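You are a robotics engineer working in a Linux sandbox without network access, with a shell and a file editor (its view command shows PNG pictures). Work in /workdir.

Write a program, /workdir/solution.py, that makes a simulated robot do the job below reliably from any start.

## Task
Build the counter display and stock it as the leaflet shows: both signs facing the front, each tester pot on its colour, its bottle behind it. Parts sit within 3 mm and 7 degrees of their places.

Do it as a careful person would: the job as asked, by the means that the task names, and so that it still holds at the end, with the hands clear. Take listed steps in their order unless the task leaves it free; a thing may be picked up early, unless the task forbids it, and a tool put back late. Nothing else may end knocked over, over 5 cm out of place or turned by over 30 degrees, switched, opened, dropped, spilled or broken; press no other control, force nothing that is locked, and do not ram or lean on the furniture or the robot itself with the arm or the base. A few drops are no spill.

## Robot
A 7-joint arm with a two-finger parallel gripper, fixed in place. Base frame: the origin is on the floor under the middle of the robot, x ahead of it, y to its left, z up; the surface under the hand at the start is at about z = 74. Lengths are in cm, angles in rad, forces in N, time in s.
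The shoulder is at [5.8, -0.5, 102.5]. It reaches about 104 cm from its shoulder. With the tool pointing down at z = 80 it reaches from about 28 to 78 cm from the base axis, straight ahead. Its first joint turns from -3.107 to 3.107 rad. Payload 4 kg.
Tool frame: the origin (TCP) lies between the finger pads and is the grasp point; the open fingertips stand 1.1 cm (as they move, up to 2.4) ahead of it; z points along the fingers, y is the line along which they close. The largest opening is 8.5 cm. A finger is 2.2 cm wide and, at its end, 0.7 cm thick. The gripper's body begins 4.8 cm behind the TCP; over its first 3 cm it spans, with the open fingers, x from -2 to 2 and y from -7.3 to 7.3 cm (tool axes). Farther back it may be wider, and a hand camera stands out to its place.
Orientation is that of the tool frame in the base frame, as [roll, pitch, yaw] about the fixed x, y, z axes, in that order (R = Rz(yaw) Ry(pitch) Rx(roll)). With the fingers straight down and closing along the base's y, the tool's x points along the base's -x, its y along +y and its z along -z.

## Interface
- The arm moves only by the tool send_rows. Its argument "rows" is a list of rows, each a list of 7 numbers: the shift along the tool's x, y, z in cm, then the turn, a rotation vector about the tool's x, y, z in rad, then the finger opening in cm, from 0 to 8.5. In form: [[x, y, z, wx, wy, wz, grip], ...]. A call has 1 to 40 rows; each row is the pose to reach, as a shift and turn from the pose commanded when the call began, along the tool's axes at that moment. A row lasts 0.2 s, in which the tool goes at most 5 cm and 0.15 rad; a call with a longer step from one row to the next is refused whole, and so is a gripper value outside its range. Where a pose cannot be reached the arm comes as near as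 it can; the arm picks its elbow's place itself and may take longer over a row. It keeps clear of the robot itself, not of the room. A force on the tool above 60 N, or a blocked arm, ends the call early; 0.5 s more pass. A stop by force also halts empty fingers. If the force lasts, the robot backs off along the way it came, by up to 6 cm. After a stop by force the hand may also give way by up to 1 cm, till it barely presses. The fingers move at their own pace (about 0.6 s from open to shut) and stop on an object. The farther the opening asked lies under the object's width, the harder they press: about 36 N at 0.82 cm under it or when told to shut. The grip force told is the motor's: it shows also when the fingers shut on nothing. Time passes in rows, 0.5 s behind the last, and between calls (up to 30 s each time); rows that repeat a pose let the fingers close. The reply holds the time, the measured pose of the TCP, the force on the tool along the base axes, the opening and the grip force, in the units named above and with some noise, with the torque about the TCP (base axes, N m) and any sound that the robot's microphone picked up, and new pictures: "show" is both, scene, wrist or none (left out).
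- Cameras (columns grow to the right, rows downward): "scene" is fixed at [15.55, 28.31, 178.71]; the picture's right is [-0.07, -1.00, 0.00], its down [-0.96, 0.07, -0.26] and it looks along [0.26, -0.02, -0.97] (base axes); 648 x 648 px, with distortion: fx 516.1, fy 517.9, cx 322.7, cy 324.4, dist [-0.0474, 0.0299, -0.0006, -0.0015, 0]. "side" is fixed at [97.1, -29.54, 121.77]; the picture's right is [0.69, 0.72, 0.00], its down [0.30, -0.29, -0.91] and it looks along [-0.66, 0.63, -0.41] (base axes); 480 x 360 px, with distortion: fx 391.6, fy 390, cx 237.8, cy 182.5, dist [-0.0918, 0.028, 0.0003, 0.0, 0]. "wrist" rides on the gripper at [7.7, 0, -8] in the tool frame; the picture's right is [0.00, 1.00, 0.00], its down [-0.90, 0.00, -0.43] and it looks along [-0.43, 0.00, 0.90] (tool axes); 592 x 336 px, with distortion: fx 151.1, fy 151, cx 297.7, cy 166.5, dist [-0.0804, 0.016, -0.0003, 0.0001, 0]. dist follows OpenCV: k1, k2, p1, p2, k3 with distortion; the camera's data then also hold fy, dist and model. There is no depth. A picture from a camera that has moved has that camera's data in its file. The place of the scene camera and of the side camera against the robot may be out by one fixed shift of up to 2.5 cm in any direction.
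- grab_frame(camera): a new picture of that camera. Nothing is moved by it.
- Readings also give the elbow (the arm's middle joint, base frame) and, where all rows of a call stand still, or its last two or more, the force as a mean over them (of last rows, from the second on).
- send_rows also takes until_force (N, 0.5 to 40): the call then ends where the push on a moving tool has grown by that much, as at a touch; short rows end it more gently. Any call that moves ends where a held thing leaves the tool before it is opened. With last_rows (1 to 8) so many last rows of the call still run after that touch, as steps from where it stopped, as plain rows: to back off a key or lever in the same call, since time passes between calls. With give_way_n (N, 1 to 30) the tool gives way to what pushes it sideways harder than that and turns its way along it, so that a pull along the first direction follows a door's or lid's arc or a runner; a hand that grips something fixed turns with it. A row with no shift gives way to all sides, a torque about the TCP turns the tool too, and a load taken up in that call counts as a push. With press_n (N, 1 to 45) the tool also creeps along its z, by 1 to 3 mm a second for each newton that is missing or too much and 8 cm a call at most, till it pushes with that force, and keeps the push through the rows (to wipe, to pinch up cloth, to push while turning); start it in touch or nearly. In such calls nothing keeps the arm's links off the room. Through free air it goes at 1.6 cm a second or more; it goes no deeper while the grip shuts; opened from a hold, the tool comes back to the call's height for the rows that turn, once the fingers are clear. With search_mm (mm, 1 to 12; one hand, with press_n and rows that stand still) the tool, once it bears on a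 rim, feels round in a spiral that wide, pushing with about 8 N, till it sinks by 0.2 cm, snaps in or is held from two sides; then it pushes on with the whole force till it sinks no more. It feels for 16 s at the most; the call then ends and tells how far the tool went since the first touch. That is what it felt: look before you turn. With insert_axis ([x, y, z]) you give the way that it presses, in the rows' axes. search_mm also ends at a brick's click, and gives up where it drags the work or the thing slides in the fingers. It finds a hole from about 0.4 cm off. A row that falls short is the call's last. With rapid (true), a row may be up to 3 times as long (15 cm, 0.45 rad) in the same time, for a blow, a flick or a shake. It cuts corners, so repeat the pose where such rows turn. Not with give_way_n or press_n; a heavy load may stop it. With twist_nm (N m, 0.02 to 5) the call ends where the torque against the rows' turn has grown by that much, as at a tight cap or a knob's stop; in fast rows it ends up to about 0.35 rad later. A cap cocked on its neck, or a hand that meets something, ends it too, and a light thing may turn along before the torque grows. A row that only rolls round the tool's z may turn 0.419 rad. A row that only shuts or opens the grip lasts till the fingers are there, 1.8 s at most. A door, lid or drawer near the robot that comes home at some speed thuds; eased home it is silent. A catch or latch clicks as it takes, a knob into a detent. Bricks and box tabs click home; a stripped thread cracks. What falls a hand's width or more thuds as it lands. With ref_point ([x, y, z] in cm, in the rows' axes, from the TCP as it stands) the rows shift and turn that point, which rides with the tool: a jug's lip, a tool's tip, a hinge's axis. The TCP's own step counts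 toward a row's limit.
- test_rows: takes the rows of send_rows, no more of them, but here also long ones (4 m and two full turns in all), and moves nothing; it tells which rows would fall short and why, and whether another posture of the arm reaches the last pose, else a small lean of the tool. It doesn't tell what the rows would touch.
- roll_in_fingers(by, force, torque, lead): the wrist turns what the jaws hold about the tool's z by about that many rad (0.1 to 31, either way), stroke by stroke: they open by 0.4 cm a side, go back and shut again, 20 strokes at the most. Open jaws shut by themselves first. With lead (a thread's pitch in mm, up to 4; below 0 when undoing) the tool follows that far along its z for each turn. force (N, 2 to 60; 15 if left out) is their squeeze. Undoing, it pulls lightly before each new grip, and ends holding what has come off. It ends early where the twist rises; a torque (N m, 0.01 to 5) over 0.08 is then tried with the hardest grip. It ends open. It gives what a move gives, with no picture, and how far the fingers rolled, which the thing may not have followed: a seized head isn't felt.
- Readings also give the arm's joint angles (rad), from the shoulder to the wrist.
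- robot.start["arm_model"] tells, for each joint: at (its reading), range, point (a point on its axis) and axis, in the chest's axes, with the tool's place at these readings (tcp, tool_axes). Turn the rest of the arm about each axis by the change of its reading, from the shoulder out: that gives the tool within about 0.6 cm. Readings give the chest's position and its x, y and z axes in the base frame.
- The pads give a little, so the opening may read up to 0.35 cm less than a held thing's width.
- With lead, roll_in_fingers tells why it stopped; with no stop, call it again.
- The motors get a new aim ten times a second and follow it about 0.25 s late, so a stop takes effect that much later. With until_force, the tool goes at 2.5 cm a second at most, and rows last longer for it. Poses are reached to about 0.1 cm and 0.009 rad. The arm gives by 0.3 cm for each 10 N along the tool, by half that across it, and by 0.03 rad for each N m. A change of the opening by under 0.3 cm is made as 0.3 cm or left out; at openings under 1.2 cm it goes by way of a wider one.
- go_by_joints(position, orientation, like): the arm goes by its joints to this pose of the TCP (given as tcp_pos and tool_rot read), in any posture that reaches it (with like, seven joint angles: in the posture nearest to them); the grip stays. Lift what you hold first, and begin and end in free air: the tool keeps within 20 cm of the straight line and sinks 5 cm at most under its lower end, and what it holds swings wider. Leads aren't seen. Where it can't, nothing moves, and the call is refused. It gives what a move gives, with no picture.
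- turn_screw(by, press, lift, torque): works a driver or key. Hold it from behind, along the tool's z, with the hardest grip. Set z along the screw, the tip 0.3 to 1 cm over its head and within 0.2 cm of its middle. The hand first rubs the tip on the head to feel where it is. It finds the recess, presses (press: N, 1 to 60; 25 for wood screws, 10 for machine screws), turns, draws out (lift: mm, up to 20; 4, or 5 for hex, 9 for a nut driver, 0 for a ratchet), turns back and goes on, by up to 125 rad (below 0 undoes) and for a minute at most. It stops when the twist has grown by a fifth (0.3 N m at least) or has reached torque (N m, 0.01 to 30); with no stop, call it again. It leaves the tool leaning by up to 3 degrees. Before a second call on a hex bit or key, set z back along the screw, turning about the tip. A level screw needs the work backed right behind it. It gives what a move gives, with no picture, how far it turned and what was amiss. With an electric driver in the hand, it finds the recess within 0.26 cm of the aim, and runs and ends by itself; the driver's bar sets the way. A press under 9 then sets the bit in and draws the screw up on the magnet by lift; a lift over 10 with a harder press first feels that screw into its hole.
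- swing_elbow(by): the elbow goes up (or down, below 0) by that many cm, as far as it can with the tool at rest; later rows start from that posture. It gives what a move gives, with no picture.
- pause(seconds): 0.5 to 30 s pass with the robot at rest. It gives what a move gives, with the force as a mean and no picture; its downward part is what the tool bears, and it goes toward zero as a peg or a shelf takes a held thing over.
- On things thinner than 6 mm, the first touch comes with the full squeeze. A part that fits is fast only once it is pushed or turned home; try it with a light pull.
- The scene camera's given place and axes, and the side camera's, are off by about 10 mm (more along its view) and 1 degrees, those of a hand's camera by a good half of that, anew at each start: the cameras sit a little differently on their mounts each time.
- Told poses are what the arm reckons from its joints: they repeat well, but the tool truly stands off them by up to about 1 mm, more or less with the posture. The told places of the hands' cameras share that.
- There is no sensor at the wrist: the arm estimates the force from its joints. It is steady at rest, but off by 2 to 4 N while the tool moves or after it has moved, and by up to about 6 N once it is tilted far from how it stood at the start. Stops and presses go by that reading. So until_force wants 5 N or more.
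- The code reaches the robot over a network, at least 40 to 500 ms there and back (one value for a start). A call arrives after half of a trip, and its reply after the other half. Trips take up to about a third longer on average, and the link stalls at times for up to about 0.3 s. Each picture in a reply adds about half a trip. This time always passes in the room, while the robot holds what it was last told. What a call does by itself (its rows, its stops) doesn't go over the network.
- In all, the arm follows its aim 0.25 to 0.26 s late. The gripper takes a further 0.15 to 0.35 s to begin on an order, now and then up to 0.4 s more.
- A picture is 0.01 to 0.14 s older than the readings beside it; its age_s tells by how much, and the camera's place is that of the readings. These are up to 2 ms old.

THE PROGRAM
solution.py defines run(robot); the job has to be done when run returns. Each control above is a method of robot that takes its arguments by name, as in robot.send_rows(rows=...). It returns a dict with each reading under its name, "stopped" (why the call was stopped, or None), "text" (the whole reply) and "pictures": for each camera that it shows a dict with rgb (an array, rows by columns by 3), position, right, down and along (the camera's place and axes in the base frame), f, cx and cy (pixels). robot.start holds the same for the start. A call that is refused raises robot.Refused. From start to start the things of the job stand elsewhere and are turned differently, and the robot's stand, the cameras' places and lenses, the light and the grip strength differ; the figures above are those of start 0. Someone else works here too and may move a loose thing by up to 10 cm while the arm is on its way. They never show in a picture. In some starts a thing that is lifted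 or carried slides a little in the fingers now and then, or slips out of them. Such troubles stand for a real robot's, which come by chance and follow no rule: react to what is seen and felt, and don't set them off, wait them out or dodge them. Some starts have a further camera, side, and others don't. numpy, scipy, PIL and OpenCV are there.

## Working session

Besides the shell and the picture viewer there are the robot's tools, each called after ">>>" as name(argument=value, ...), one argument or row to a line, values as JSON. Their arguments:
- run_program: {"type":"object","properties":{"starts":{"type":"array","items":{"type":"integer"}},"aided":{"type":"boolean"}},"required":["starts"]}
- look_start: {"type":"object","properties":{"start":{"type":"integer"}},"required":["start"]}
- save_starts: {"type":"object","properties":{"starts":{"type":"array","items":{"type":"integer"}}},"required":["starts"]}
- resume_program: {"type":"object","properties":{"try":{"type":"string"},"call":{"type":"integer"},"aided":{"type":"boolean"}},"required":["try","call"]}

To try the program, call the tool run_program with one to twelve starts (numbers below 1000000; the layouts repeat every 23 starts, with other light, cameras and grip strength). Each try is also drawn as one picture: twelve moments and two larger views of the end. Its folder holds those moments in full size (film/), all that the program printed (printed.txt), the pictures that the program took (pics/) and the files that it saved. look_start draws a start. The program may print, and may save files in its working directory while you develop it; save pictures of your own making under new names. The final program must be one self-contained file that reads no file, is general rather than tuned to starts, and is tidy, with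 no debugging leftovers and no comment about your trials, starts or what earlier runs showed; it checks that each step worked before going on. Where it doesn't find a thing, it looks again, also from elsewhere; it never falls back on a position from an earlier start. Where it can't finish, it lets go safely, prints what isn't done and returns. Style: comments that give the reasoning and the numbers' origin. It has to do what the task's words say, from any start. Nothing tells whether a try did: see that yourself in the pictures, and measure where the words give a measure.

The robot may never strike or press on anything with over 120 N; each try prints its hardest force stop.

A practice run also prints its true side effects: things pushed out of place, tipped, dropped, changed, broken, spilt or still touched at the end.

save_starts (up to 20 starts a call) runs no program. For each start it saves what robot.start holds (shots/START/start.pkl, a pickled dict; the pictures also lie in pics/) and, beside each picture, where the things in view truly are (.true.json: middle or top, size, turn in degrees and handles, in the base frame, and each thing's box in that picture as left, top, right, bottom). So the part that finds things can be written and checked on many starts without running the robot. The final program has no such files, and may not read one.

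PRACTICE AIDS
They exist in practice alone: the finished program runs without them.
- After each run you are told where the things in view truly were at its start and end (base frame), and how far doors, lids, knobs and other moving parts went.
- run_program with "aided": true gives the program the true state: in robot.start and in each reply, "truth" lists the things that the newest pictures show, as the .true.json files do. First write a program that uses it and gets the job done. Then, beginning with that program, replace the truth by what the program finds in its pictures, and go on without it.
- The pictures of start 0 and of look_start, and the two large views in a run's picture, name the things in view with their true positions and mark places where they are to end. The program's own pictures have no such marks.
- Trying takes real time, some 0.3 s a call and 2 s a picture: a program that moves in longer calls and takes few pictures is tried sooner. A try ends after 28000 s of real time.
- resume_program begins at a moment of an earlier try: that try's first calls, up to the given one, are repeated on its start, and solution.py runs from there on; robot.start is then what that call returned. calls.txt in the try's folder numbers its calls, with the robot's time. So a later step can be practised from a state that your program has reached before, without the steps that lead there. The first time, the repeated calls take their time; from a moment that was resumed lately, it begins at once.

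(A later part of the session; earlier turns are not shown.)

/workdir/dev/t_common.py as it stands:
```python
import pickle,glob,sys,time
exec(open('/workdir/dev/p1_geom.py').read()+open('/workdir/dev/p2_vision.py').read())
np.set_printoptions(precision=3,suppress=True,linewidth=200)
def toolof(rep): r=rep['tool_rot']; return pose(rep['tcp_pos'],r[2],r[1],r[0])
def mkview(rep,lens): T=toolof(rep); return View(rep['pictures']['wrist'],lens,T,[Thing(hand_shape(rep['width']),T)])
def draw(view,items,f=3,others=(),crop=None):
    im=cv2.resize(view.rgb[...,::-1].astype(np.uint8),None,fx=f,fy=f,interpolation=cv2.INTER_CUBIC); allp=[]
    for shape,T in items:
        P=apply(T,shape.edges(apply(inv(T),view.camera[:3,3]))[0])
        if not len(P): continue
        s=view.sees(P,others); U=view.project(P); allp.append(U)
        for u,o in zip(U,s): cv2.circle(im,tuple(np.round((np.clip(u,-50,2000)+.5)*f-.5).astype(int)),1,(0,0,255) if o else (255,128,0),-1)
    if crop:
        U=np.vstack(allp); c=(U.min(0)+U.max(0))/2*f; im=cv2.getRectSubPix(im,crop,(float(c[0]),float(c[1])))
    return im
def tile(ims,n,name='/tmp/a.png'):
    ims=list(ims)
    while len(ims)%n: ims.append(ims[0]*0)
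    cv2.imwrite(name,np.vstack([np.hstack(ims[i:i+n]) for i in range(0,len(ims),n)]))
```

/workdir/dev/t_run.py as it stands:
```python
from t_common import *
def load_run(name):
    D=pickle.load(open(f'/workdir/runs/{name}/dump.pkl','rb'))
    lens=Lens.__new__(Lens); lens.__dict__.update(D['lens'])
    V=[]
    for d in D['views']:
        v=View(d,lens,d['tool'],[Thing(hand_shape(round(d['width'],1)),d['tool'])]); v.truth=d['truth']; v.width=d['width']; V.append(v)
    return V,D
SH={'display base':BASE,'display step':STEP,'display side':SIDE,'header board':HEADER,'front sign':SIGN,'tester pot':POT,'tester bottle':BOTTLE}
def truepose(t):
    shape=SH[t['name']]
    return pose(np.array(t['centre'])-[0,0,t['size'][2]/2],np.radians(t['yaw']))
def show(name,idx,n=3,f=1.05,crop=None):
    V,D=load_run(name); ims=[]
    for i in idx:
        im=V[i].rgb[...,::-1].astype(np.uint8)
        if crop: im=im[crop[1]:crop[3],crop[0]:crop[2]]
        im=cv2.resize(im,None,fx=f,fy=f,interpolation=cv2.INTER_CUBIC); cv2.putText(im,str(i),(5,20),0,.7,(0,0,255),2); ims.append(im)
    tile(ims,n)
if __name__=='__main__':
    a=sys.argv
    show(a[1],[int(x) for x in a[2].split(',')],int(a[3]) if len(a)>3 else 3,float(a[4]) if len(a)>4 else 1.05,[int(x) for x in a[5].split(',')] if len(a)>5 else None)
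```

```bash
cd /workdir/dev; cat p5_job.py | tail -n +381
```

```text
            plan = self.aim(self.taken, self.held, self.turned(self.held, host.place @ seat), host)
            if plan.cost == np.inf:
                self.put_aside()
                raise Trouble("the base was moved out of this grasp's reach")
            seat = inv(host.place) @ plan.goal
        self.go(self.holding_at(host.place @ seat, depth + 3.5))
        return seat

    def insert(self, place, aside):
        """Gets the part down to the bottom of its hole. `aside` is a place next to it, where it meets the rim."""
        arm, depth = self.arm, HANDLING[self.held.shape].depth
        # The holes have half a millimetre of play: most parts go straight in.
        height = self.lower(place, self.height_over(place))
        note("DOWN", height)  #D
        if height > SEATED:
            # It stands on the rim, or it has slid down in the fingers. A touch next to the hole tells which.
            self.move(self.holding_at(place, height + depth + 0.3), pace=0.4, rest=0)
            slid = max(self.lower(aside, height + depth + 0.3) - depth, 0)
            self.move(raised(arm.tool, 0.5), pace=0.4, rest=0)
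            place = raised(place, slid)
            height = self.lower(place, depth + 0.5)
            note("FELT", slid, height)  #D
        if SEATED < height < depth + 0.6:
            arm.stay(10, press_n=10, search_mm=4, insert_axis=(-arm.tool[2, :3]).tolist())
            note("SEARCHED", self.height_over(place), untwist(inv(place) @ arm.tool @ self.in_hand)[:2])  #D
        # A sign with one end down stands safely, and its offset shows better once it is let go.
        limit = 0.55 * depth if self.by_faces() else SEATED
        if not (self.holds() and -0.6 < self.height_over(place) < limit):
            raise Trouble("it did not go in")

    def put(self, host, seat):
        thing, how = self.held, HANDLING[self.held.shape]
        seat = self.hover(host, seat)
        # The last look is from 1.6 cm over the rim, which leaves room for a part that has slid down in the fingers.
        near = self.holding_at(host.place @ seat, how.depth + 1.6)
        self.arm.move(near, pace=0.4, until_force=8, rest=3, show="wrist")
        view = self.view()
        self.check_hand(view)
        if not self.sees_host(host, view, NUDGED, 0.38):
            raise Trouble("the display is not where it was")
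        self.insert(host.place @ seat, host.place @ pose((0, -0.6, 0)) @ seat)
        self.release(host.place @ seat)
        thing.host, thing.sunk = host, how.depth * (thing is not self.step)
        view = self.withdraw(thing)
        if not self.sees_host(host, view, least=0.5):  # a search may have dragged the display along
            self.find_base()
        if thing.shape in SIGNS:  # edge on, it would not show whether both ends are down
            view = self.look_at_face(thing)
        if self.check_seat(thing, host.place @ seat, [view]).support < 0.35:
            raise Trouble("it is not to be seen in its place")

    def fit_seated(self, thing, place, views, slide=0.1, dip=0.01):
        """The part's fit in its hole. The tall header board is upright there, or leans against a wall of it."""
        leans, sway = ((0, -0.065, 0.065), 0.02) if thing.shape is HEADER else ((0,), 0.01)
        slack, others = (slide, 0.1, 0.05, sway, dip, 0.01), self.others(thing)
        return best_fit(Fit(thing, place @ pose(roll=lean), views, slack, others=others) for lean in leans)

    def check_seat(self, thing, place, views):
        """The part's fit in its seat. A long part that rests with one end on the rim is noted as still to be put in."""
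        shape, fit = thing.shape, self.fit_seated(thing, place, views)
        note("SEAT", shape.name, fit.support, fit.expected, np.degrees(tilt_of(fit.place)), off_truth(thing, fit.place))  #D
        if shape in (STEP, *SIGNS) and not self.riders(thing):
            # It has then turned about the pads, which shifts its foot toward the high end.
            lift = HANDLING[shape].depth / 2
            turns = (-lift / shape.half[0], lift / shape.half[0])
            askew = best_fit(self.fit_seated(thing, place @ pose((-turn * shape.height, 0, lift), pitch=turn),
                                             views, 0.4, 0.005) for turn in turns)
            note("ASKEW?", askew.support, untwist(inv(place) @ askew.place), off_truth(thing, askew.place))  #D
            if askew.support > max(fit.support + 0.15, 0.55):
                fit, thing.host = askew, None
        if shape is HEADER or not thing.host:
            thing.place = fit.place
        return fit

    def release(self, place):
        """Eases the touch and opens the fingers just clear of the part."""
        self.arm.move(raised(self.arm.tool, 0.1))
        self.arm.stay(5, grip=self.taken.how.loose)
        self.held.place, self.held = place, None

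    def withdraw(self, thing):
        length = self.over(thing, self.arm.tool, self.arm.width) + 2
        self.move(backed(self.arm.tool, length), pace=1.5, rest=3, show="wrist")
        return self.view()

    def set_down(self, place):
        self.go(raised(place, 4) @ inv(self.in_hand))
        self.check_hand(self.view())
        if is_on_end(Thing(self.held.shape, place)) and not self.by_faces():
            self.insert(place, place @ pose((0, 0.8, 0)))
        else:
            self.arm.move(raised(place, -1.5) @ inv(self.in_hand), pace=0.2, until_force=6)
        self.release(self.swing_down(place) if self.by_faces() and tilt_of(place) > 0.5 else place)

    def swing_down(self, place):
        """Leads a sign on an arc about the corner that it stands on, so that it turns between the pads till upright."""
        arm, tilt = self.arm, np.arctan2(place[2, 0], place[2, 2])
        corner = place @ pose((-np.sign(tilt) * SIGN.half[0], 0, 0))
        places = [corner @ pose(pitch=k * tilt) @ inv(corner) @ place for k in np.linspace(0, 1, 12)]
        pinch = apply(inv(self.in_hand), (tip_ahead(arm.width) - PINCH) * UP)
        # 0.3 cm lower, the arm presses with 10 N, which keeps the corner from sliding.
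        arc = [pose(apply(p, pinch) - apply(place, pinch) - 0.3 * UP) @ arm.tool for p in places]
        arm.move(*arc, pace=0.5, until_force=35)
        note("SWUNG", tilt, (arm.tool - arc[-1])[:3, 3], arm.reply["ft_force"], arm.width)  #D
        return places[-1]

    def put_aside(self):
        """Lets go of the held part on the spare spot or, if it would not stand there, where it came from."""
        thing = self.held
        plan = self.aim(self.taken, thing, self.stages(thing) if catches(thing) else [])
        self.set_down(thing.home if plan.goal is None else plan.goal)
        self.withdraw(thing)

    def settle(self):
        """Stands a part that has slid on the spare spot, where it rights itself, and grips it anew."""
        thing, grasp = self.held, self.taken.grasp
        place = self.aim(self.taken, thing, [(0, spot) for spot in self.spares(thing)]).goal
        if place is not None:
            note("SETTLE")  #D
            self.set_down(place)
            views, along, slack = [self.view()], self.arm.tool[:3, 0] * [1, 1, 0], (0.5, 0.5, 0.03, 0.01, 0.01, 0.01)
            thing.place = best_fit(Fit(thing, pose(shift * along) @ place, views, slack, FROM_AFAR, self.others(thing))
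                                   for shift in (-1, 0, 1)).place
            self.move(thing.place @ grasp, pace=0.3)
            self.grip(thing, self.taken)

    # ------------------------------------------------------------ the base

    def make_room(self):
        """Draws the base nearer if a seat that is still open is out of reach or too near the leaflet."""
        def suits(thing, host, seat):
            place = (self.base.place @ self.seats[host] if host is self.step else self.base.place) @ seat
            hand = hand_shape(HANDLING[thing.shape].opening).skin
            tools = (place @ grasp_on(thing.shape, heading, lean) for lean in LEANS[:3] for heading in (0, np.pi))
            return any(self.arm.reaches(raised(tool, 4)) and self.leaflet.distance(apply(tool, hand)).min() > 0.3
                       for tool in tools)

        self.draw_till(lambda: all(suits(*step) for step in self.steps if step[0].host is None), np.arange(0, 14, 0.5))

    def draw_till(self, suits, lengths):
        """Draws the base by the first of these lengths at which it suits. Tells whether there is one."""
        place = self.base.place
        for length in lengths:
            self.relocate(self.base, pose(-length * self.away) @ place)
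            enough = suits()
            self.relocate(self.base, place)
            if enough:
                if length:
                    self.draw_base(length + 0.25)
                return True
        return False

    def draw_base(self, length):
        """Draws the base toward the robot, along the trays, with the shut fingers in an empty well."""
        arm = self.arm
        note("DRAW", length)  #D
        wells = [apply(self.base.place, (k * PITCH, BASE_WELL_Y, BASE.height - 0.55)) for k in (0, -1, 1)]
        tools = [pose(well) @ spin @ tool_pose(tip_ahead(0) * UP, 0) for well in wells for spin in SPINS]
        costs = [self.cost(tool, 0, self.base, self.base, 5) + k // len(SPINS) for k, tool in enumerate(tools)]
        if min(costs) == np.inf:
            return
        in_base = inv(self.base.place) @ tools[np.argmin(costs)]
        if not self.sees_host(self.base, self.look(raised(self.base.place @ in_base, 5))):
            self.find_base()
            raise Trouble("the base is not where it was")
        tool = self.base.place @ in_base
        self.move(raised(tool, 1.5))
        if arm.move(tool, pace=0.3, until_force=8):
            # The fingers have about 0.6 cm of play in the well.
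            arm.move(pose(-(length + 0.6) * self.away) @ tool, pace=0.3, until_force=25)
            arm.move(pose(0.4 * self.away) @ arm.tool)
        self.move(raised(arm.tool, 5), pace=1.5)
        self.relocate(self.base, pose((arm.tool - tool)[:3, 3] * [1, 1, 0]) @ self.base.place)
        self.find_base()

    # ------------------------------------------------------------ step by step

    def is_seated(self, thing, host, seat):
        """A part in its hole cannot be a millimetre aside; one that is not stands 0.8 cm higher, or elsewhere."""
        off = inv(host.place @ seat) @ thing.place
        high_end = abs(off[2, 3]) + abs(off[2, 0]) * thing.shape.half[0]
        right_way_round = len(HANDLING[thing.shape].turns) > 1 or off[0, 0] > 0
        return norm(off[:2, 3]) < 0.4 and high_end < 0.5 and tilt_of(off) < 0.1 and right_way_round

    def recover(self, thing):
        """Gets the hand free after trouble. A part that is not held any more has to be looked for."""
        arm = self.arm
        if self.holds():
            self.move(raised(arm.tool, 3), pace=1)
            return
        if self.held:
            place = arm.tool @ self.in_hand
            thing.place, self.held = raised(place, self.table - place[2, 3]), None
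        elif arm.grip < arm.width - 0.2:
            arm.stay(5, grip=arm.width + 0.7)
        self.lose(thing)
        if arm.tool[2, 3] < self.table + 22:
            self.move(arm.within_reach(raised(arm.tool, 8)), pace=1.5)

    def fit_in(self, thing, host, seat):
        """Gets one part into its seat. Gives what kept it from that, or None."""
        trouble, turned, misses, self.bumps = None, None, 0, []
        for _ in range(12):
            try:
                if trouble:
                    self.recover(thing)
                if self.held and turned is None:  # it was on its way to the spare spot
                    self.put_aside()
                if self.held:
                    self.find_base()
                    misses += 1
                    if misses % 2 == 0:
                        self.settle()
                else:
                    if thing.place is None:
                        self.find(thing)
                    if self.is_seated(thing, host, seat):
                        thing.host = host
                        return None
                    turned = None
                    self.make_room()
                    turned = self.fetch(thing, host, seat)
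                self.put(host, turned)
                if thing.host:
                    return None
                trouble = None
            except Trouble as error:
                note("TROUBLE", thing.shape.name, str(error)[:70], self.arm.tool[:3, 3], off_truth(thing, self.arm.tool))  #D
                trouble, before = error, trouble
                if isinstance(trouble, Stuck) and isinstance(before, Stuck):
                    break
        self.let_go(thing)
        return trouble or "it stays on the rim with one end"

    def let_go(self, thing):
        """Gives a part up: it is set down if it is held, and stays an obstacle where it was last."""
        try:
            self.recover(thing)
            if self.held:
                self.put_aside()
        except Trouble:
            if self.held:
                self.arm.move(raised(self.arm.tool, self.table - self.arm.tool[2, 3]), pace=0.3, until_force=6)
                self.release(self.arm.tool @ self.in_hand)
                self.arm.move(raised(self.arm.tool, 10), pace=1.5)
        if thing.place is None:
            thing.place = thing.last

    def inspect(self):
        """Looks the display over from its front. Gives the parts that are not to be seen in their seats."""
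        front, middle = yaw_of(self.base.place) - np.pi / 2, apply(self.base.place, (0, 0, 6))
        views = [self.look_at(middle, front + turn, 0.35, 22) for turn in (-0.6, 0.6)]
        self.spot_base(views)
        amiss = []
        for thing, host, seat in self.steps:
            if thing.host:
                fit = self.check_seat(thing, host.place @ seat, views)
                bears = self.riders(thing) or thing in self.sides and self.step.host  # which proves that it is there
                if fit.expected > 40 and fit.support < 0.35 and not bears:
                    amiss.append(thing)
        return amiss

    def right_header(self):
        """Stands the header board up if it has tipped by the 4 degrees that its groove allows, which is 4 mm off."""
        header, step, how = self.header, self.step, HANDLING[HEADER]
        grasps = [self.seats[header] @ grasp_on(HEADER, heading, lean) for lean in LEANS for heading in how.headings]
        grasp = min(grasps, key=lambda grasp: self.cost(step.place @ grasp, 3.4, header, None, 5) + 3 * grasp[2, 2])
        for _ in range(5):
            view = self.look(raised(step.place @ grasp, 5), 3.4)
            if not self.sees_host(step, view, least=0.5):
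                self.find_base()
                continue
            header.place = self.fit_seated(header, step.place @ self.seats[header], [view]).place
            note("LEAN", np.degrees(tilt_of(header.place)))  #D
            if tilt_of(header.place) < 0.035:
                return
            note("RIGHT")  #D
            if self.arm.move(step.place @ grasp, pace=0.5, until_force=8):
                # In small stages, so that it is not flung over to the other side.
                for opening in (2.6, 1.9, 1.2, 0, how.loose):
                    self.arm.stay(4, grip=opening)
            self.move(raised(self.arm.tool, 5), pace=1, rest=10)
        print("Not done: the header board is in its groove, but may lean in it.")

    def build(self):
        """Does the steps in their order. Gives what could not be done."""
        self.survey()
        undone = {}
        for _ in range(3):
            for thing, host, seat in self.steps:
                if not thing.host:
                    note("=====", thing.shape.name)  #D
                    needs = self.sides if thing is self.step else [self.step] if host is self.step else []
                    ready = all(t.host for t in needs)
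                    undone[thing] = self.fit_in(thing, host, seat) if ready else "what it rests on is missing"
            for thing in self.inspect():
                self.lose(thing)
            if all(thing.host for thing in self.parts):
                break
        if self.header.host:
            self.right_header()
        return {thing: undone[thing] or "it has left its seat" for thing, _, _ in self.steps if not thing.host}


def run(robot):
    job = Job(robot)
    try:
        for thing, why in job.build().items():
            print(f"Not done: a {thing.shape.name} is not in its place; {why}.")
        job.look_over(job.arm.bearing(job.base.middle))
    except (Trouble, Halt) as trouble:
        if job.held:
            job.let_go(job.held)
        print(f"Not done: the display is not finished or not checked; {trouble}.")
    finally:  #D
        dump(job)  #D
```

```bash
cd /workdir/dev; cat lg.sh; ls -d ../*/ | head -30; ls -d ../tries/030* 2>/dev/null; f=$(ls -d ../*/030_start125)/printed.txt; grep -n "front sign" $f | head -30 | cut -c1-220
```

```text
#!/bin/bash
# lg.sh run_dir pattern [width]
sed 's/  */ /g; s/\[ /[/g' /workdir/runs/$1/log.txt | grep -E "$2" | cut -c1-${3:-170}
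../__pycache__/
../dev/
../pics/
../runs/
../shots/
../start0/
1:Not done: a front sign is not in its place; its print is not to be seen.
```

```bash
cd /workdir/dev; ./lg.sh 030_start125 '.' 190 > /tmp/l.txt; n=$(grep -n "===== front sign" /tmp/l.txt | head -1 | cut -d: -f1); sed -n "${n},$((n+75))p" /tmp/l.txt; export OMP_NUM_THREADS=1; python3 t_run.py 030_start125 88,89,99,100 2
```

```text
===== front sign
 go 18.819 1 5.0 1
 [585s] rows 25 [32.48 60.23 85.88] F [-0.1 -0.6 0.4] M [0.04 -0.09 0.1 ] w 0.0 ff 15.6 q [0.9 1. -0.1 1.1 -0.5 1.1 -1.5] 
 view 82
fit front sign sup 0.883 110 d [-0.065 -0.244 0.001 -0.033 -0. -0.009] 
print True True
plan front sign 2.49 lean 0.0 wind -0.413 -0.138
 go 0.0 0 0.0 0
 [590s] rows 19 [31.4 61.93 84.41] F [0.2 -1. -0.9] M [0.02 -0.05 -0.06] w 2.21 ff 0.1 q [1.2 1.1 -0.1 0.7 0.1 1.3 -0.4] 
 view 83
fit front sign sup 0.997 44 d [-0.071 -0.057 -0.003 0.013 -0. 0.005] 
 [591s] rows 4 [31.46 61.72 80.85] F [-0.2 -0.1 -0.7] M [-0.07 -0.12 0.04] w 2.21 ff 0.0 q [1.2 1.1 -0.1 0.8 0.1 1.2 -0.4] 
 [594s] rows 9 until_force=8 [31.58 61.71 78.37] F [-0.1 -0.5 -0.9] M [0.04 -0.05 -0.02] w 2.21 ff 0.0 q [1.2 1.1 -0.1 0.8 0.1 1.2 -0.4] 
 view 84
bite 0.8 0.732
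fit front sign sup 0.993 32 d [-0.051 -0.035 -0.001 -0.006 0. -0.003] 
fit front sign sup 0.913 186 d [0.079 0.013 0.064 -0.003 0. 0.002] 
 [596s] rows 6 [31.59 61.73 78.38] F [0.1 -1.9 -0.5] M [0.29 0.06 0.08] w 0.4 ff 22.3 q [1.2 1.1 -0.1 0.8 0.1 1.2 -0.4] 
closed 0.4 22.3
 [598s] rows 6 [31.57 61.8 80.84] F [0.3 -1.4 -1.7] M [0.2 -0.04 0.01] w 0.4 ff 22.3 q [1.2 1.1 -0.1 0.8 0.1 1.3 -0.4] 
 go 5.0 1 25.0 1
 [607s] rows 29 [49.47 28.84 83.08] F [-0.1 -1.5 -0.5] M [0.13 -0.06 -0.02] w 0.4 ff 22.4 q [0.6 0.7 -0. 1.5 0. 0.9 -0.1] 
 view 85
fit base sup 0.967 55 d [0.068 0.006 0.001 -0. -0. -0.001] 
 [610s] rows 8 until_force=8 [49.47 28.9 81.11] F [0.6 -0.8 -0.6] M [0.16 -0.04 0.04] w 0.4 ff 22.4 q [0.6 0.8 -0. 1.5 0. 0.9 -0.1] 
 view 86
fit base sup 0.552 30 d [0.029 -0.012 -0. 0. 0. -0. ] 
 [614s] rows 26 until_force=6 [49.48 28.94 79.14] F [0.3 -1. -1.5] M [0.17 0.02 -0.03] w 0.4 ff 22.3 q [0.6 0.8 -0. 1.6 0. 0.8 -0.1] stopped in row 18: TOUCH 
DOWN 0.374
 [616s] rows 5 [49.52 28.94 80.28] F [0.7 -0.3 -1.3] M [0.01 0.07 0.11] w 0.4 ff 22.2 q [0.6 0.8 -0. 1.5 0. 0.8 -0.1] 
 [620s] rows 24 until_force=6 [49.83 28.38 79.39] F [0.4 -1.9 -1. ] M [0.33 0. 0.12] w 0.4 ff 22.1 q [0.6 0.8 -0. 1.5 0. 0.8 -0.1] stopped in row 15: TOUCH 
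 [622s] rows 4 [49.77 28.31 79.86] F [-0.9 -1.6 -1.3] M [0.19 -0.18 -0.01] w 0.4 ff 22.2 q [0.6 0.8 -0. 1.5 0. 0.8 -0.1] 
 [626s] rows 23 until_force=6 [49.49 28.92 78.89] F [0. -1.4 1.1] M [0.21 0.05 0.04] w 0.4 ff 22.2 q [0.6 0.8 -0. 1.6 0. 0.8 -0.1] stopped in row 17: TOUCH 
FELT 0 0.124
 [628s] rows 5 [49.52 28.91 79. ] F [1. -1.4 -0.5] M [0.18 0.14 0. ] w 0.4 ff 22.5 q [0.6 0.8 -0. 1.6 0. 0.8 -0.1] 
 [630s] rows 5 [49.52 28.9 79. ] F [0.9 -1.3 -0.5] M [0.18 0.14 0. ] w 0.8 ff 0.1 q [0.6 0.8 -0. 1.6 0. 0.8 -0.1] 
 [632s] rows 8 [49.51 28.95 82.28] F [0.2 -1.6 -0.8] M [0.23 0.04 -0.06] w 0.8 ff 0.1 q [0.6 0.7 -0. 1.5 0. 0.9 -0.1] 
 view 87
fit base sup 0.962 35 d [-0.051 0.035 -0. 0. 0. -0.001] 
 go 1.669 1 0.0 0
 [637s] rows 22 [49.78 26.89 86.26] F [0.5 -0.8 -1.1] M [0.16 0.07 0.16] w 0.0 ff 21.0 q [0.3 0.8 0.1 1.5 -0.7 1.1 -0.9] 
 view 88
SEAT front sign 0.469 110 0.447 
ASKEW? 0.818 [0.275 -0.059 0.379 -0.001 -0.069 0.009] 
 go 0.0 0 2.5 1
 [643s] rows 25 [44.42 40.01 99.16] F [0.4 -2.9 -0.6] M [0.4 0. 0.01] w 0.0 ff 20.8 q [1. 0.9 -0.1 0.7 0.5 1.9 0.8] 
 [646s] rows 9 [44.08 41. 97.9 ] F [1.2 -1. -0.7] M [0.23 0.09 -0.03] w 0.0 ff 21.1 q [1. 0.9 -0.2 0.8 0.6 1.8 0.9] 
 view 89
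fit front sign sup 0.0 0 d [0. -0. 0. 0. 0. -0.] 
print False False
 go 2.5 1 0.0 0
 [653s] rows 28 [49.31 28.61 87.07] F [0.3 -1.9 -0.9] M [0.32 -0.05 -0.07] w 0.0 ff 20.8 q [0.3 0.8 0. 1.4 -0.6 1.3 -0.9] 
 [655s] rows 6 [49.66 27.51 85.92] F [0. -2.3 -0.8] M [0.25 0.03 -0.09] w 0.0 ff 21.7 q [0.3 0.8 0.1 1.5 -0.7 1.1 -1. ] 
 view 90
fit front sign sup 0.888 111 d [0.007 -0.134 -0.011 -0.036 -0. 0.008] 
print True True
STAGE front sign 1.444 takes 9 w 0.4 bite 0.799 lean [-0. -0.043] 0.068 tilt 4.617 0.0
 go 0.0 0 0.0 0
 [660s] rows 19 [47.29 28.13 84.43] F [0.7 -0.8 0.1] M [0.14 0.12 -0.01] w 1.6 ff 0.0 q [0.6 0.7 -0. 1.6 0.1 0.9 -0.2] 
 view 91
fit front sign sup 0.982 45 d [-0.075 0.027 0.003 -0.004 0. -0.007] 
 [662s] rows 4 [47.25 27.97 82.06] F [1.3 -0.9 -0.8] M [0.09 0.16 0. ] w 1.6 ff 0.1 q [0.6 0.7 -0. 1.6 0.1 0.8 -0.2] 
 [664s] rows 10 until_force=8 [47.37 27.82 78.85] F [0.2 -2.2 -1.5] M [0.34 -0.02 0.04] w 1.6 ff 0.1 q [0.6 0.8 -0. 1.7 0.1 0.7 -0.2] 
 view 92
bite 0.799 0.744
fit front sign sup 0.936 55 d [0.042 -0.022 -0.011 -0.009 -0. -0.002] 
fit front sign sup 0.922 212 d [0.002 -0.014 -0.02 -0.004 -0.001 0.002] 
 [667s] rows 6 [47.34 27.89 78.88] F [-0.4 1.4 -0.9] M [0.17 0.09 -0.02] w 0.4 ff 22.2 q [0.6 0.8 -0. 1.6 0.1 0.7 -0.2] 
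closed 0.4 22.2
 [669s] rows 6 [47.39 27.93 81.32] F [0.1 -1.6 -1.3] M [0.26 -0.01 0.01] w 0.4 ff 22.3 q [0.6 0.7 -0. 1.6 0.1 0.8 -0.2] 
 go 15.0 1 20.0 1
 [676s] rows 24 [30.53 48.96 82.1 ] F [0.2 -1. -1. ] M [0.06 0.02 -0.09] w 0.4 ff 22.4 q [1. 0.8 -0.1 1.3 0.1 1. -0.4] 
 view 93
 [682s] rows 30 until_force=6 [30.52 48.88 78.09] F [-0.4 -2.6 -0.6] M [0.26 -0.1 0.02] w 0.4 ff 22.4 q [1. 0.9 -0.1 1.4 0.1 0.9 -0.4] stopped in row 23: TOUCH 
 [684s] rows 5 [30.52 48.91 78.21] F [0.1 -2.1 -1. ] M [0.22 -0.02 -0.04] w 0.4 ff 22.6 q [1. 0.9 -0.1 1.4 0.1 0.9 -0.4] 
 [686s] rows 5 [30.52 48.9 78.2 ] F [0.1 -2.2 -1. ] M [0.24 -0.02 -0.03] w 1.09 ff 0.1 q [1. 0.9 -0.1 1.4 0.1 0.9 -0.4] 
```

View /tmp/a.png

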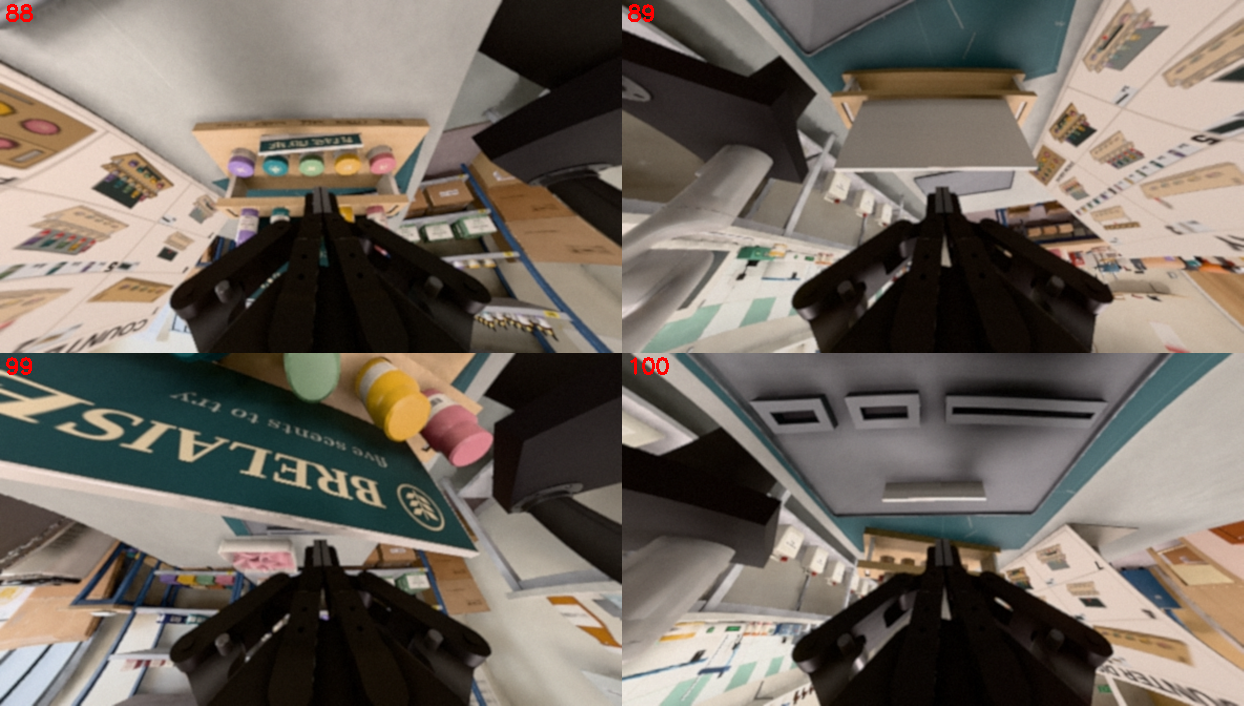

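```bash
cd /workdir/dev; cat p3_arm.py; grep -n "def teal_at_top" -A32 p2_vision.py; grep -n "class View" -A48 p2_vision.py
```

```text
# ---------------------------------------------------------------- moving

class Trouble(Exception):
    """A step did not work as planned."""


class Stuck(Trouble):
    """A trouble that more of the same is unlikely to cure."""


class Halt(Exception):
    """The job cannot go on safely."""


def tool_pose(at, heading, lean=0.0, roll=0.0):
    """Fingers down, the camera's side toward `heading`; `lean` tips the wrist to the camera's side."""
    return pose(at, heading, lean, np.pi + roll)


def angles_of(tool):
    """The tool's heading, lean and roll."""
    return np.array([yaw_of(tool), -np.arcsin(np.clip(tool[2, 0], -1, 1)), np.arctan2(-tool[2, 1], -tool[2, 2])])


def backed(tool, length):
    """The pose drawn back upward, square to the line on which the fingers close."""
    return pose(length * unit(UP - tool[2, 1] * tool[:3, 1])) @ tool


class Arm:
    """Moves the tool to poses in the base frame and keeps the newest readings."""

    def __init__(self, robot):
        self.robot = robot
        self.read(robot.start)
        model = robot.start["arm_model"]
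        joints = np.array(model["point"]) + robot.start["chest position"]
        self.shoulder = joints[1]
        self.upper, self.fore, self.hand = norm(np.diff([*joints[1:6:2], self.tool[:3, 3]], axis=0), axis=1)
        self.wrist_range = model["range"][5][1] - 0.12
        self.grip = 8.5
        self.lens = Lens(robot.start["pictures"]["wrist"], self.tool)

    def read(self, reply):
        roll, pitch, yaw = reply["tool_rot"]
        self.tool, self.width, self.reply = pose(reply["tcp_pos"], yaw, pitch, roll), reply["width"], reply

    def wrist(self, tool):
        return tool[:3, 3] - self.hand * tool[:3, 2] - self.shoulder

    def bearing(self, point):
        return np.arctan2(*(point - self.shoulder)[1::-1])

    def winding(self, tool):
        """About what the last joint reads at this pose."""
        return wrap(angles_of(tool)[0] - self.bearing(self.wrist(tool) + self.shoulder))

    def reaches(self, tool):
        """Whether the arm gets there with its elbow up and bent, and its wrist bent inward and within range."""
        wrist = self.wrist(tool)
        far, outward = norm(wrist), unit(wrist * [1, 1, 0])
        if far > self.upper + self.fore - 1.5 or norm(wrist[:2]) < 24:
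            return False
        dip = np.arccos((far ** 2 + self.fore ** 2 - self.upper ** 2) / (2 * far * self.fore))  # by the law of cosines
        rise = np.arcsin(wrist[2] / far) - dip
        forearm, under = np.cos(rise) * outward + np.sin(rise) * UP, np.sin(rise) * outward - np.cos(rise) * UP
        return forearm @ tool[:3, 2] > np.cos(self.wrist_range) and under @ tool[:3, 2] > 0.1

    def within_reach(self, tool):
        """The pose, if need be leaned by up to 0.4 rad and then shifted, so that the wrist is nearer to mid-range."""
        level = self.wrist(tool) * [1, 1, 0]
        way, eased = (52 - norm(level)) * unit(level), tool
        for k in np.arange(0.01, 1.4, 0.01):
            if self.reaches(eased):
                break
            eased = twist([*tool[:3, 3] + max(k - 0.4, 0) * way, *min(k, 0.4) * np.cross(UP, unit(way))])
            eased[:3, :3] = eased[:3, :3] @ tool[:3, :3]
        return eased

    def path(self, start, goals, pace, eased=False):
        """Poses a row apart on straight lines through the goals; the last joint never passes its stop."""
        at, angles, poses = start[:3, 3], angles_of(start), []
        last_joint = self.reply["joint angles"][6]
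        winding = last_joint + wrap(self.winding(start) - last_joint)
        for goal in goals:
            shift, turn = goal[:3, 3] - at, wrap(angles_of(goal) - angles)
            spin = self.winding(goal) - winding
            spin = wrap(spin) if abs(wrap(spin)) < 0.3 else spin  # no full turn for a small correction
            turn[0], winding = spin + wrap(turn[0] - spin), winding + spin
            rows = max(norm(shift) / pace, norm(turn) / 0.125, 1)
            t = np.linspace(0, 1, 1 + int(np.ceil(rows + 2 * eased)))[1:]
            if eased and len(t) > 3:  # the first and last two rows are shorter, so nothing jerks in the grip
                t = np.cumsum(np.r_[1 / 3, 2 / 3, np.ones(len(t) - 4), 2 / 3, 1 / 3]) / (len(t) - 2)
            poses += [self.within_reach(tool_pose(at + k * shift, *(angles + k * turn))) for k in t]
            at, angles = at + shift, angles + turn
        return poses

    def follow(self, poses, grip=None, show="none", **options):
        """Sends the poses as rows. Tells whether they all ran."""
        self.grip = self.grip if grip is None else float(np.clip(grip, 0, 8.5))
        poses, before = list(poses), self.tool
        while poses:
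            rows = []
            # A rotation vector jumps at half a turn, so a call ends before that.
            while poses and len(rows) < 40 and not (rows and norm(rows[-1][3:6]) > 2.8):
                step = untwist(inv(before) @ poses[0])
                share = max(norm(step[:3]) / 4.8, norm(step[3:]) / 0.14)  # a row may have 5 cm and 0.15 rad
                before = poses.pop(0) if share <= 1 else before @ twist(step / np.ceil(share))
                rows.append([*untwist(inv(self.tool) @ before).tolist(), self.grip])
            try:
                self.read(self.robot.send_rows(rows=rows, show="none" if poses else show, **options))
            except self.robot.Refused as refusal:
                raise Trouble(f"a move was refused: {refusal}") from refusal
            note("rows", len(rows), options, self.reply)  #D
            short, before = untwist(inv(self.tool) @ before), self.tool
            if self.reply["stopped"] or norm(short[:3]) > 1.5 or norm(short[3:]) > 0.06:
                return False
        return True

    def move(self, *goals, pace=4.0, rest=2, **options):
        poses = self.path(self.tool, goals, pace, "until_force" not in options)
        return self.follow(poses + poses[-1:] * rest, **options)

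    def stay(self, rows, **options):
        return self.follow([self.tool] * rows, **options)

    def view_from(self, tool, opening, picture=None):
        picture = picture or self.robot.start["pictures"]["wrist"]
        return View(picture, self.lens, tool, [Thing(hand_shape(round(opening, 1)), tool)])

    def view(self):
        """The hand camera's picture of the last reply, or a new one."""
        pictures = self.reply["pictures"] or {}
        if "wrist" not in pictures:
            pictures = self.robot.grab_frame(camera="wrist")["pictures"]
        view = self.view_from(self.tool, self.width, pictures["wrist"])
        keep_view(view, self)  #D
        return view

    def aimed(self, target, heading, lean, distance):
        """The tool's pose at which the camera has the target that far off, 0.2 rad above the fingers' picture."""
        turned = tool_pose((0, 0, 0), heading, lean)
        camera = turned @ self.lens.mount
        return pose(target - apply(camera, distance * unit(np.array([0, -0.2, 1])))) @ turned
261:def teal_at_top(sign, view, others):
262-    """How teal the upper third of the sign's front is in the view, point by point."""
263-    half = sign.shape.half
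264-    face = apply(sign.place, half * [(x, -1, z) for x in np.linspace(-0.9, 0.9, 19) for z in (1.3, 1.5, 1.7)])
265-    red, green, _ = view.sample(view.project(face)[None])[0][view.sees(face, [*others, sign])].T
266-    return (green - red) / (green + red + 10) if len(red) else np.zeros(1)
267-
268-
269-def shows_print(sign, view, others):
270-    """The print scores 0.1 or more between its letters, the blank back 0."""
271-    return np.percentile(teal_at_top(sign, view, others), 75) > 0.05
33:class View:
34-    """A picture with the pose of what carries its camera, and what stood in front of it."""
35-
36-    def __init__(self, picture, lens, carrier, screens):
37-        self.rgb, self.lens, self.carrier, self.screens = picture["rgb"].astype(np.float32), lens, carrier, screens
38-
39-    @property
40-    def camera(self):
41-        return self.carrier @ self.lens.mount
42-
43-    def project(self, points):
44-        return self.lens.project(apply(inv(self.camera), points))
45-
46-    def sample(self, pixels):
47-        """Colours at a 2-d array of pixels, less the colour cast."""
48-        pixels = np.clip(pixels, -9, 9999).astype(np.float32)
49-        return cv2.remap(self.rgb, pixels[..., 0], pixels[..., 1], cv2.INTER_CUBIC,
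50-                         borderMode=cv2.BORDER_REPLICATE) / self.lens.white
51-
52-    def sees(self, points, others=()):
53-        """Which points lie in the picture with neither the robot nor another thing in front."""
54-        pixels = self.project(points)
55-        free = ((pixels > 5) & (pixels < np.array(self.rgb.shape[1::-1]) - 6)).all(-1)
56-        for things, grow, upto in ((self.screens, 0.2, 1.0), (others, 0.06, 0.985)):
57-            for thing in things:
58-                back = inv(thing.place)
59-                free &= ~thing.shape.blocks(apply(back, self.camera[:3, 3]), apply(back, points), grow, upto)
60-        return free
61-
62-
63-class Match:
64-    """A shape's edges paired with the edges found within `reach` pixels of them in one view."""
65-
66-    def __init__(self, view, thing, place, reach, others=()):
67-        points, tangents, ways, signed = thing.shape.edges(apply(inv(place), view.camera[:3, 3]))
68-        seen = view.sees(apply(place, points), others) & (points[:, 2] > thing.sunk - 0.01)
69-        for other in others:  # the rim of a filled hole is no clear edge
70-            seen &= other.distance(apply(place, points)) > 0.25
71-        self.view, self.points, self.expected = view, points[seen], int(seen.sum())
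72-        self.found = self.normals = np.zeros((0, 2))
73-        self.fall = np.zeros(0)
74-        if not self.expected:
75-            return
76-        at, along, out = (view.project(apply(place, self.points + 0.02 * d))
77-                          for d in (0, tangents[seen], ways[seen]))
78-        along = unit(along - at)
79-        normals = along[:, ::-1] * [1, -1]
80-        normals *= np.sign(((out - at) * normals).sum(1))[:, None]
81-        steps = np.arange(-reach - 1.5, reach + 1.51, 0.25)
```

```bash
cd /workdir/dev; cat t_bench.py; cat x_askew.py; cat p0_debug.py; grep -n "^SIGN\|^BASE\|^HEADER\|^STEP\|GROOVE" p1_geom.py; cd ../runs; for r in 030_* 029_*; do echo $r $(grep -E "DOWN|FELT|SEARCHED" $r/log.txt | tail -3 | tr -s ' ' | tr '\n' ';'); done
```

```text
import pickle,sys,time,types,os
src=''.join(open('/workdir/dev/'+f).read() for f in ('p1_geom.py','p2_vision.py','p3_arm.py','p4_bench.py','p5_job.py'))
exec(src)
np.set_printoptions(precision=3,suppress=True,linewidth=200)
LOG=[];TRUTH=[]
VERBOSE=False
def note(*a):
    LOG.append(a)
    if VERBOSE: print(*[round(float(v),3) if isinstance(v,(float,np.floating)) else v for v in a])
def off_truth(thing,place=None):
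    place=thing.place if place is None else place
    c=place[:3,3]+place[:3,2]*thing.shape.height/2
    T=[t for t in TRUTH if thing.shape.name in t['name']]
    return round(float(min(norm(c-t['centre']) for t in T)),2) if T else -1
SH={'display base':BASE,'display step':STEP,'display side':SIDE,'header board':HEADER,'front sign':SIGN,'tester pot':POT,'tester bottle':BOTTLE}
def truepose(t):
    return pose(np.array(t['centre'])-[0,0,t['size'][2]/2],np.radians(t['yaw']))
def load_run(name):
    D=pickle.load(open(f'/workdir/runs/{name}/dump.pkl','rb'))
    lens=Lens.__new__(Lens); lens.__dict__.update(D['lens'])
    V=[]
    for d in D['views'][:int(os.environ.get('NV',9999))]:
        v=View(d,lens,d['tool'],[Thing(hand_shape(round(d['width'],1)),d['tool'])]); v.truth=d['truth']; v.width=d['width']; V.append(v)
    return V,D
def truth_of(V):
    T={}
    for v in V:
        for t in v.truth or []: T[(t['name'],*np.round(np.array(t['centre'])/1.5))]=t
    return list(T.values())
HUES=np.radians([-9,42,105,-173,-92])
def make_job(run,V,idx):
    start=int(run.split('start')[1])
    st=pickle.load(open(f'/workdir/shots/{start if start<40 else start%23}/start.pkl','rb'))
    job=Job(types.SimpleNamespace(start=st)); job.arm.lens=V[0].lens
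    TRUTH[:]=truth_of([V[i] for i in idx])
    base=[t for t in TRUTH if 'base' in t['name']][0]
    job.base.place=truepose(base); job.table=73.95
    for h,p,b in zip(HUES,job.pots,job.bottles): p.hue=b.hue=h
    return job

# ---- practice hook: skip the testers; misjudge the long parts along their length at the first go
_init, _insert = Job.__init__, Job.insert
def _init2(self, robot):
    _init(self, robot)
    self.steps = [s for s in self.steps if s[0] not in self.pots + self.bottles]
    self.parts = [s[0] for s in self.steps]
    self.parts.sort(key=lambda t: t is not self.step)
    self.rng = np.random.default_rng(int(abs(robot.start["pictures"]["scene"]["position"][0]) * 1000))
    self.wrong = {t: self.rng.choice([-1, 1]) * self.rng.uniform(0.25, 0.5) for t in (self.step, self.header, self.sign)}
    self.bad = {}
_grip = Job.grip
def _grip2(self, thing, plan):
    _grip(self, thing, plan)
    if thing in self.wrong:
        d = self.wrong.pop(thing); note("FORCED OFF", thing.shape.name, d)
        self.gripped = self.in_hand = self.in_hand @ pose((d, 0, 0))
_lower = Job.lower
def _lower2(self, place, start):
    h = _lower(self, place, start)
    note("   low", h, self.robot.grab_frame(camera="wrist") and [(t["centre"], t["tilt"]) for t in self.robot.grab_frame(camera="wrist")["truth"] if self.held.shape.name in t["name"]], "seat", apply(place, self.held.shape.half[2] * UP)) if self.held not in self.sides else 0
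    return h
Job.__init__, Job.grip, Job.lower = _init2, _grip2, _lower2
import pickle as _pk, time as _tm
import numpy as _np
_np.set_printoptions(precision=3, suppress=True, linewidth=220)
_LOG = open("log.txt", "w"); _VIEWS = []; _HANDS = []; _STATE = dict(truth=[], n=0)
def note(*a):
    if a and a[0] == "rows":
        r = a[3]; _STATE["n"] += 1
        if r.get("truth"): _STATE["truth"] = r["truth"]
        a = ("   [%.0fs] rows" % r["clock"], a[1], " ".join("%s=%s" % kv for kv in a[2].items() if kv[0] != "insert_axis"), _np.array(r["tcp_pos"]), "F", _np.array(r["ft_force"]), "M", _np.array(r["wrist_torque"]), "w", r["width"], "ff", r["finger_force"],
             "q", _np.round(r["joint angles"], 1), (r["stopped"] or "").replace("the force on the tool changed by as much as was asked; the commanded pose now lies on the row's line, as far along as the tool got", "TOUCH")[:200], _extra(r["text"]))
    print(*[round(float(v), 3) if isinstance(v, (float, _np.floating)) else v for v in a], file=_LOG, flush=True)
def _extra(text):
    skip = ("clock", "tcp_pos", "tool_rot", "ft_force", "wrist_torque", "width", "finger_force", "joint angles", "elbow", "chest", "picture", "stopped")
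    skip += ("joints allow", "mean force")
    return " | ".join(l for l in text.splitlines() if l.strip() and not l.strip().startswith(skip) and "pics/" not in l)[:300]
def keep_view(view, arm):
    _VIEWS.append(dict(rgb=view.rgb.astype(_np.uint8), tool=view.carrier, width=arm.width, clock=arm.reply["clock"], truth=arm.reply.get("truth")))
    view.number = len(_VIEWS) - 1
    note("   view", view.number)
def verdict(job):
    T = job.robot.grab_frame(camera="scene").get("truth") or []
    T += [t for v in _VIEWS[-3:] for t in v["truth"] or [] if "side" in t["name"] or "sign" in t["name"] or "pot" in t["name"]]
    B = [t for t in T if "base" in t["name"]]
    if not B: return
    base = pose(_np.array(B[0]["centre"]) - [0, 0, 0.9], yaw_of(job.base.place)); out = []
    for thing, host, seat in job.steps:
        c = apply((base @ job.steps[2][2] if host is job.step else base) @ seat, thing.shape.half[2] * UP)
        C = [t for t in T if thing.shape.name in t["name"]]
        if not C: out.append(thing.shape.name + "?"); continue
        t = min(C, key=lambda t: norm(c - t["centre"])); d = norm(c - t["centre"])
        if d > 0.25 or t["tilt"] > 5: out.append("%s %.2f/%d" % (thing.shape.name, d, t["tilt"]))
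    note("VERDICT", out or "ok"); print("VERDICT", out or "ok")
def dump(job):
    verdict(job)
    l = job.arm.lens
    _pk.dump(dict(views=_VIEWS, hands=_HANDS, lens=l.__dict__, things=[(t.shape.name, t.place, t.hue, t.sunk) for t in job.parts]), open("dump.pkl", "wb"))
def off_truth(thing, place=None):
    place = thing.place if place is None else place
    c = place[:3, 3] + place[:3, 2] * thing.shape.height / 2
    T = [t for t in _STATE["truth"] if thing.shape.name in t["name"]]
    if not T: return ""
    t = min(T, key=lambda t: _np.linalg.norm(c - t["centre"]))
    return "truth-off %s tilt %s" % (_np.round(c - t["centre"], 2), t.get("tilt"))
193:BASE_SLOT_Y, BASE_WELL_Y, BASE_GROOVE_Y = 4.3, -2.6, -6.3
194:STEP_WELL_Y, STEP_GROOVE_Y = -0.9, 1.8
195:STEP_TOP = 1.8 + 4.5 + 1.4  # over the table, when the step lies on the sides' shoulders
221:BASE = board("base", (29, 15, 1.8), BASE_SLOT_Y, BASE_WELL_Y, 3.56, BASE_GROOVE_Y, (12.13, 0.48))
222:STEP = board("step", (28.6, 5.6, 1.4), 0, STEP_WELL_Y, 2.72, STEP_GROOVE_Y, (20.13, 0.56))
224:HEADER = sign_board("header board", (20, 0.5, 12.6), 0.05, 0.05)
225:SIGN = sign_board("front sign", (12, 0.4, 2.9), 0.12, 1.15)
226:SIGNS = (HEADER, SIGN)
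030_start120 DOWN 1.002;FELT 1.1 0.622;SEARCHED -0.239 [-0.394 0.022];
030_start125 DOWN 0.002;DOWN 0.374;FELT 0 0.124;
030_start129 DOWN 0.002;DOWN 0.022;DOWN -0.083;
030_start130 DOWN -0.029;DOWN -0.042;DOWN -0.081;
030_start131 DOWN -0.005;DOWN 0.02;DOWN -0.108;
030_start132 DOWN -0.025;DOWN -0.005;DOWN -0.093;
030_start133 DOWN 0.989;FELT 0.207 0.782;SEARCHED -0.118 [-0.109 0.124];
030_start134 DOWN -0.003;DOWN -0.051;DOWN -0.028;
030_start135 DOWN 0.006;DOWN -0.02;DOWN -0.089;
030_start136 DOWN -0.004;DOWN 0.056;DOWN -0.081;
029_start116 DOWN 0.004;DOWN 0.296;FELT 0.385 -0.109;
029_start120 DOWN 0.023;DOWN 0.041;DOWN -0.009;
029_start121 DOWN -0.126;DOWN 0.627;FELT 0 -0.113;
029_start122 DOWN 0.008;DOWN 0.006;DOWN -0.057;
029_start123 DOWN 0.019;DOWN 0.004;DOWN -0.117;
029_start124 DOWN -0.036;DOWN -0.02;DOWN -0.094;
029_start125 DOWN 0.007;DOWN -0.001;DOWN -0.126;
029_start126 DOWN -0.023;DOWN 0.019;DOWN -0.067;
029_start127 DOWN 0.963;FELT 0.243 0.72;SEARCHED -0.13 [ 0.441 -0.995];
029_start128 DOWN 0.657;FELT 0 0.635;SEARCHED -0.174 [0.393 0.136];
```

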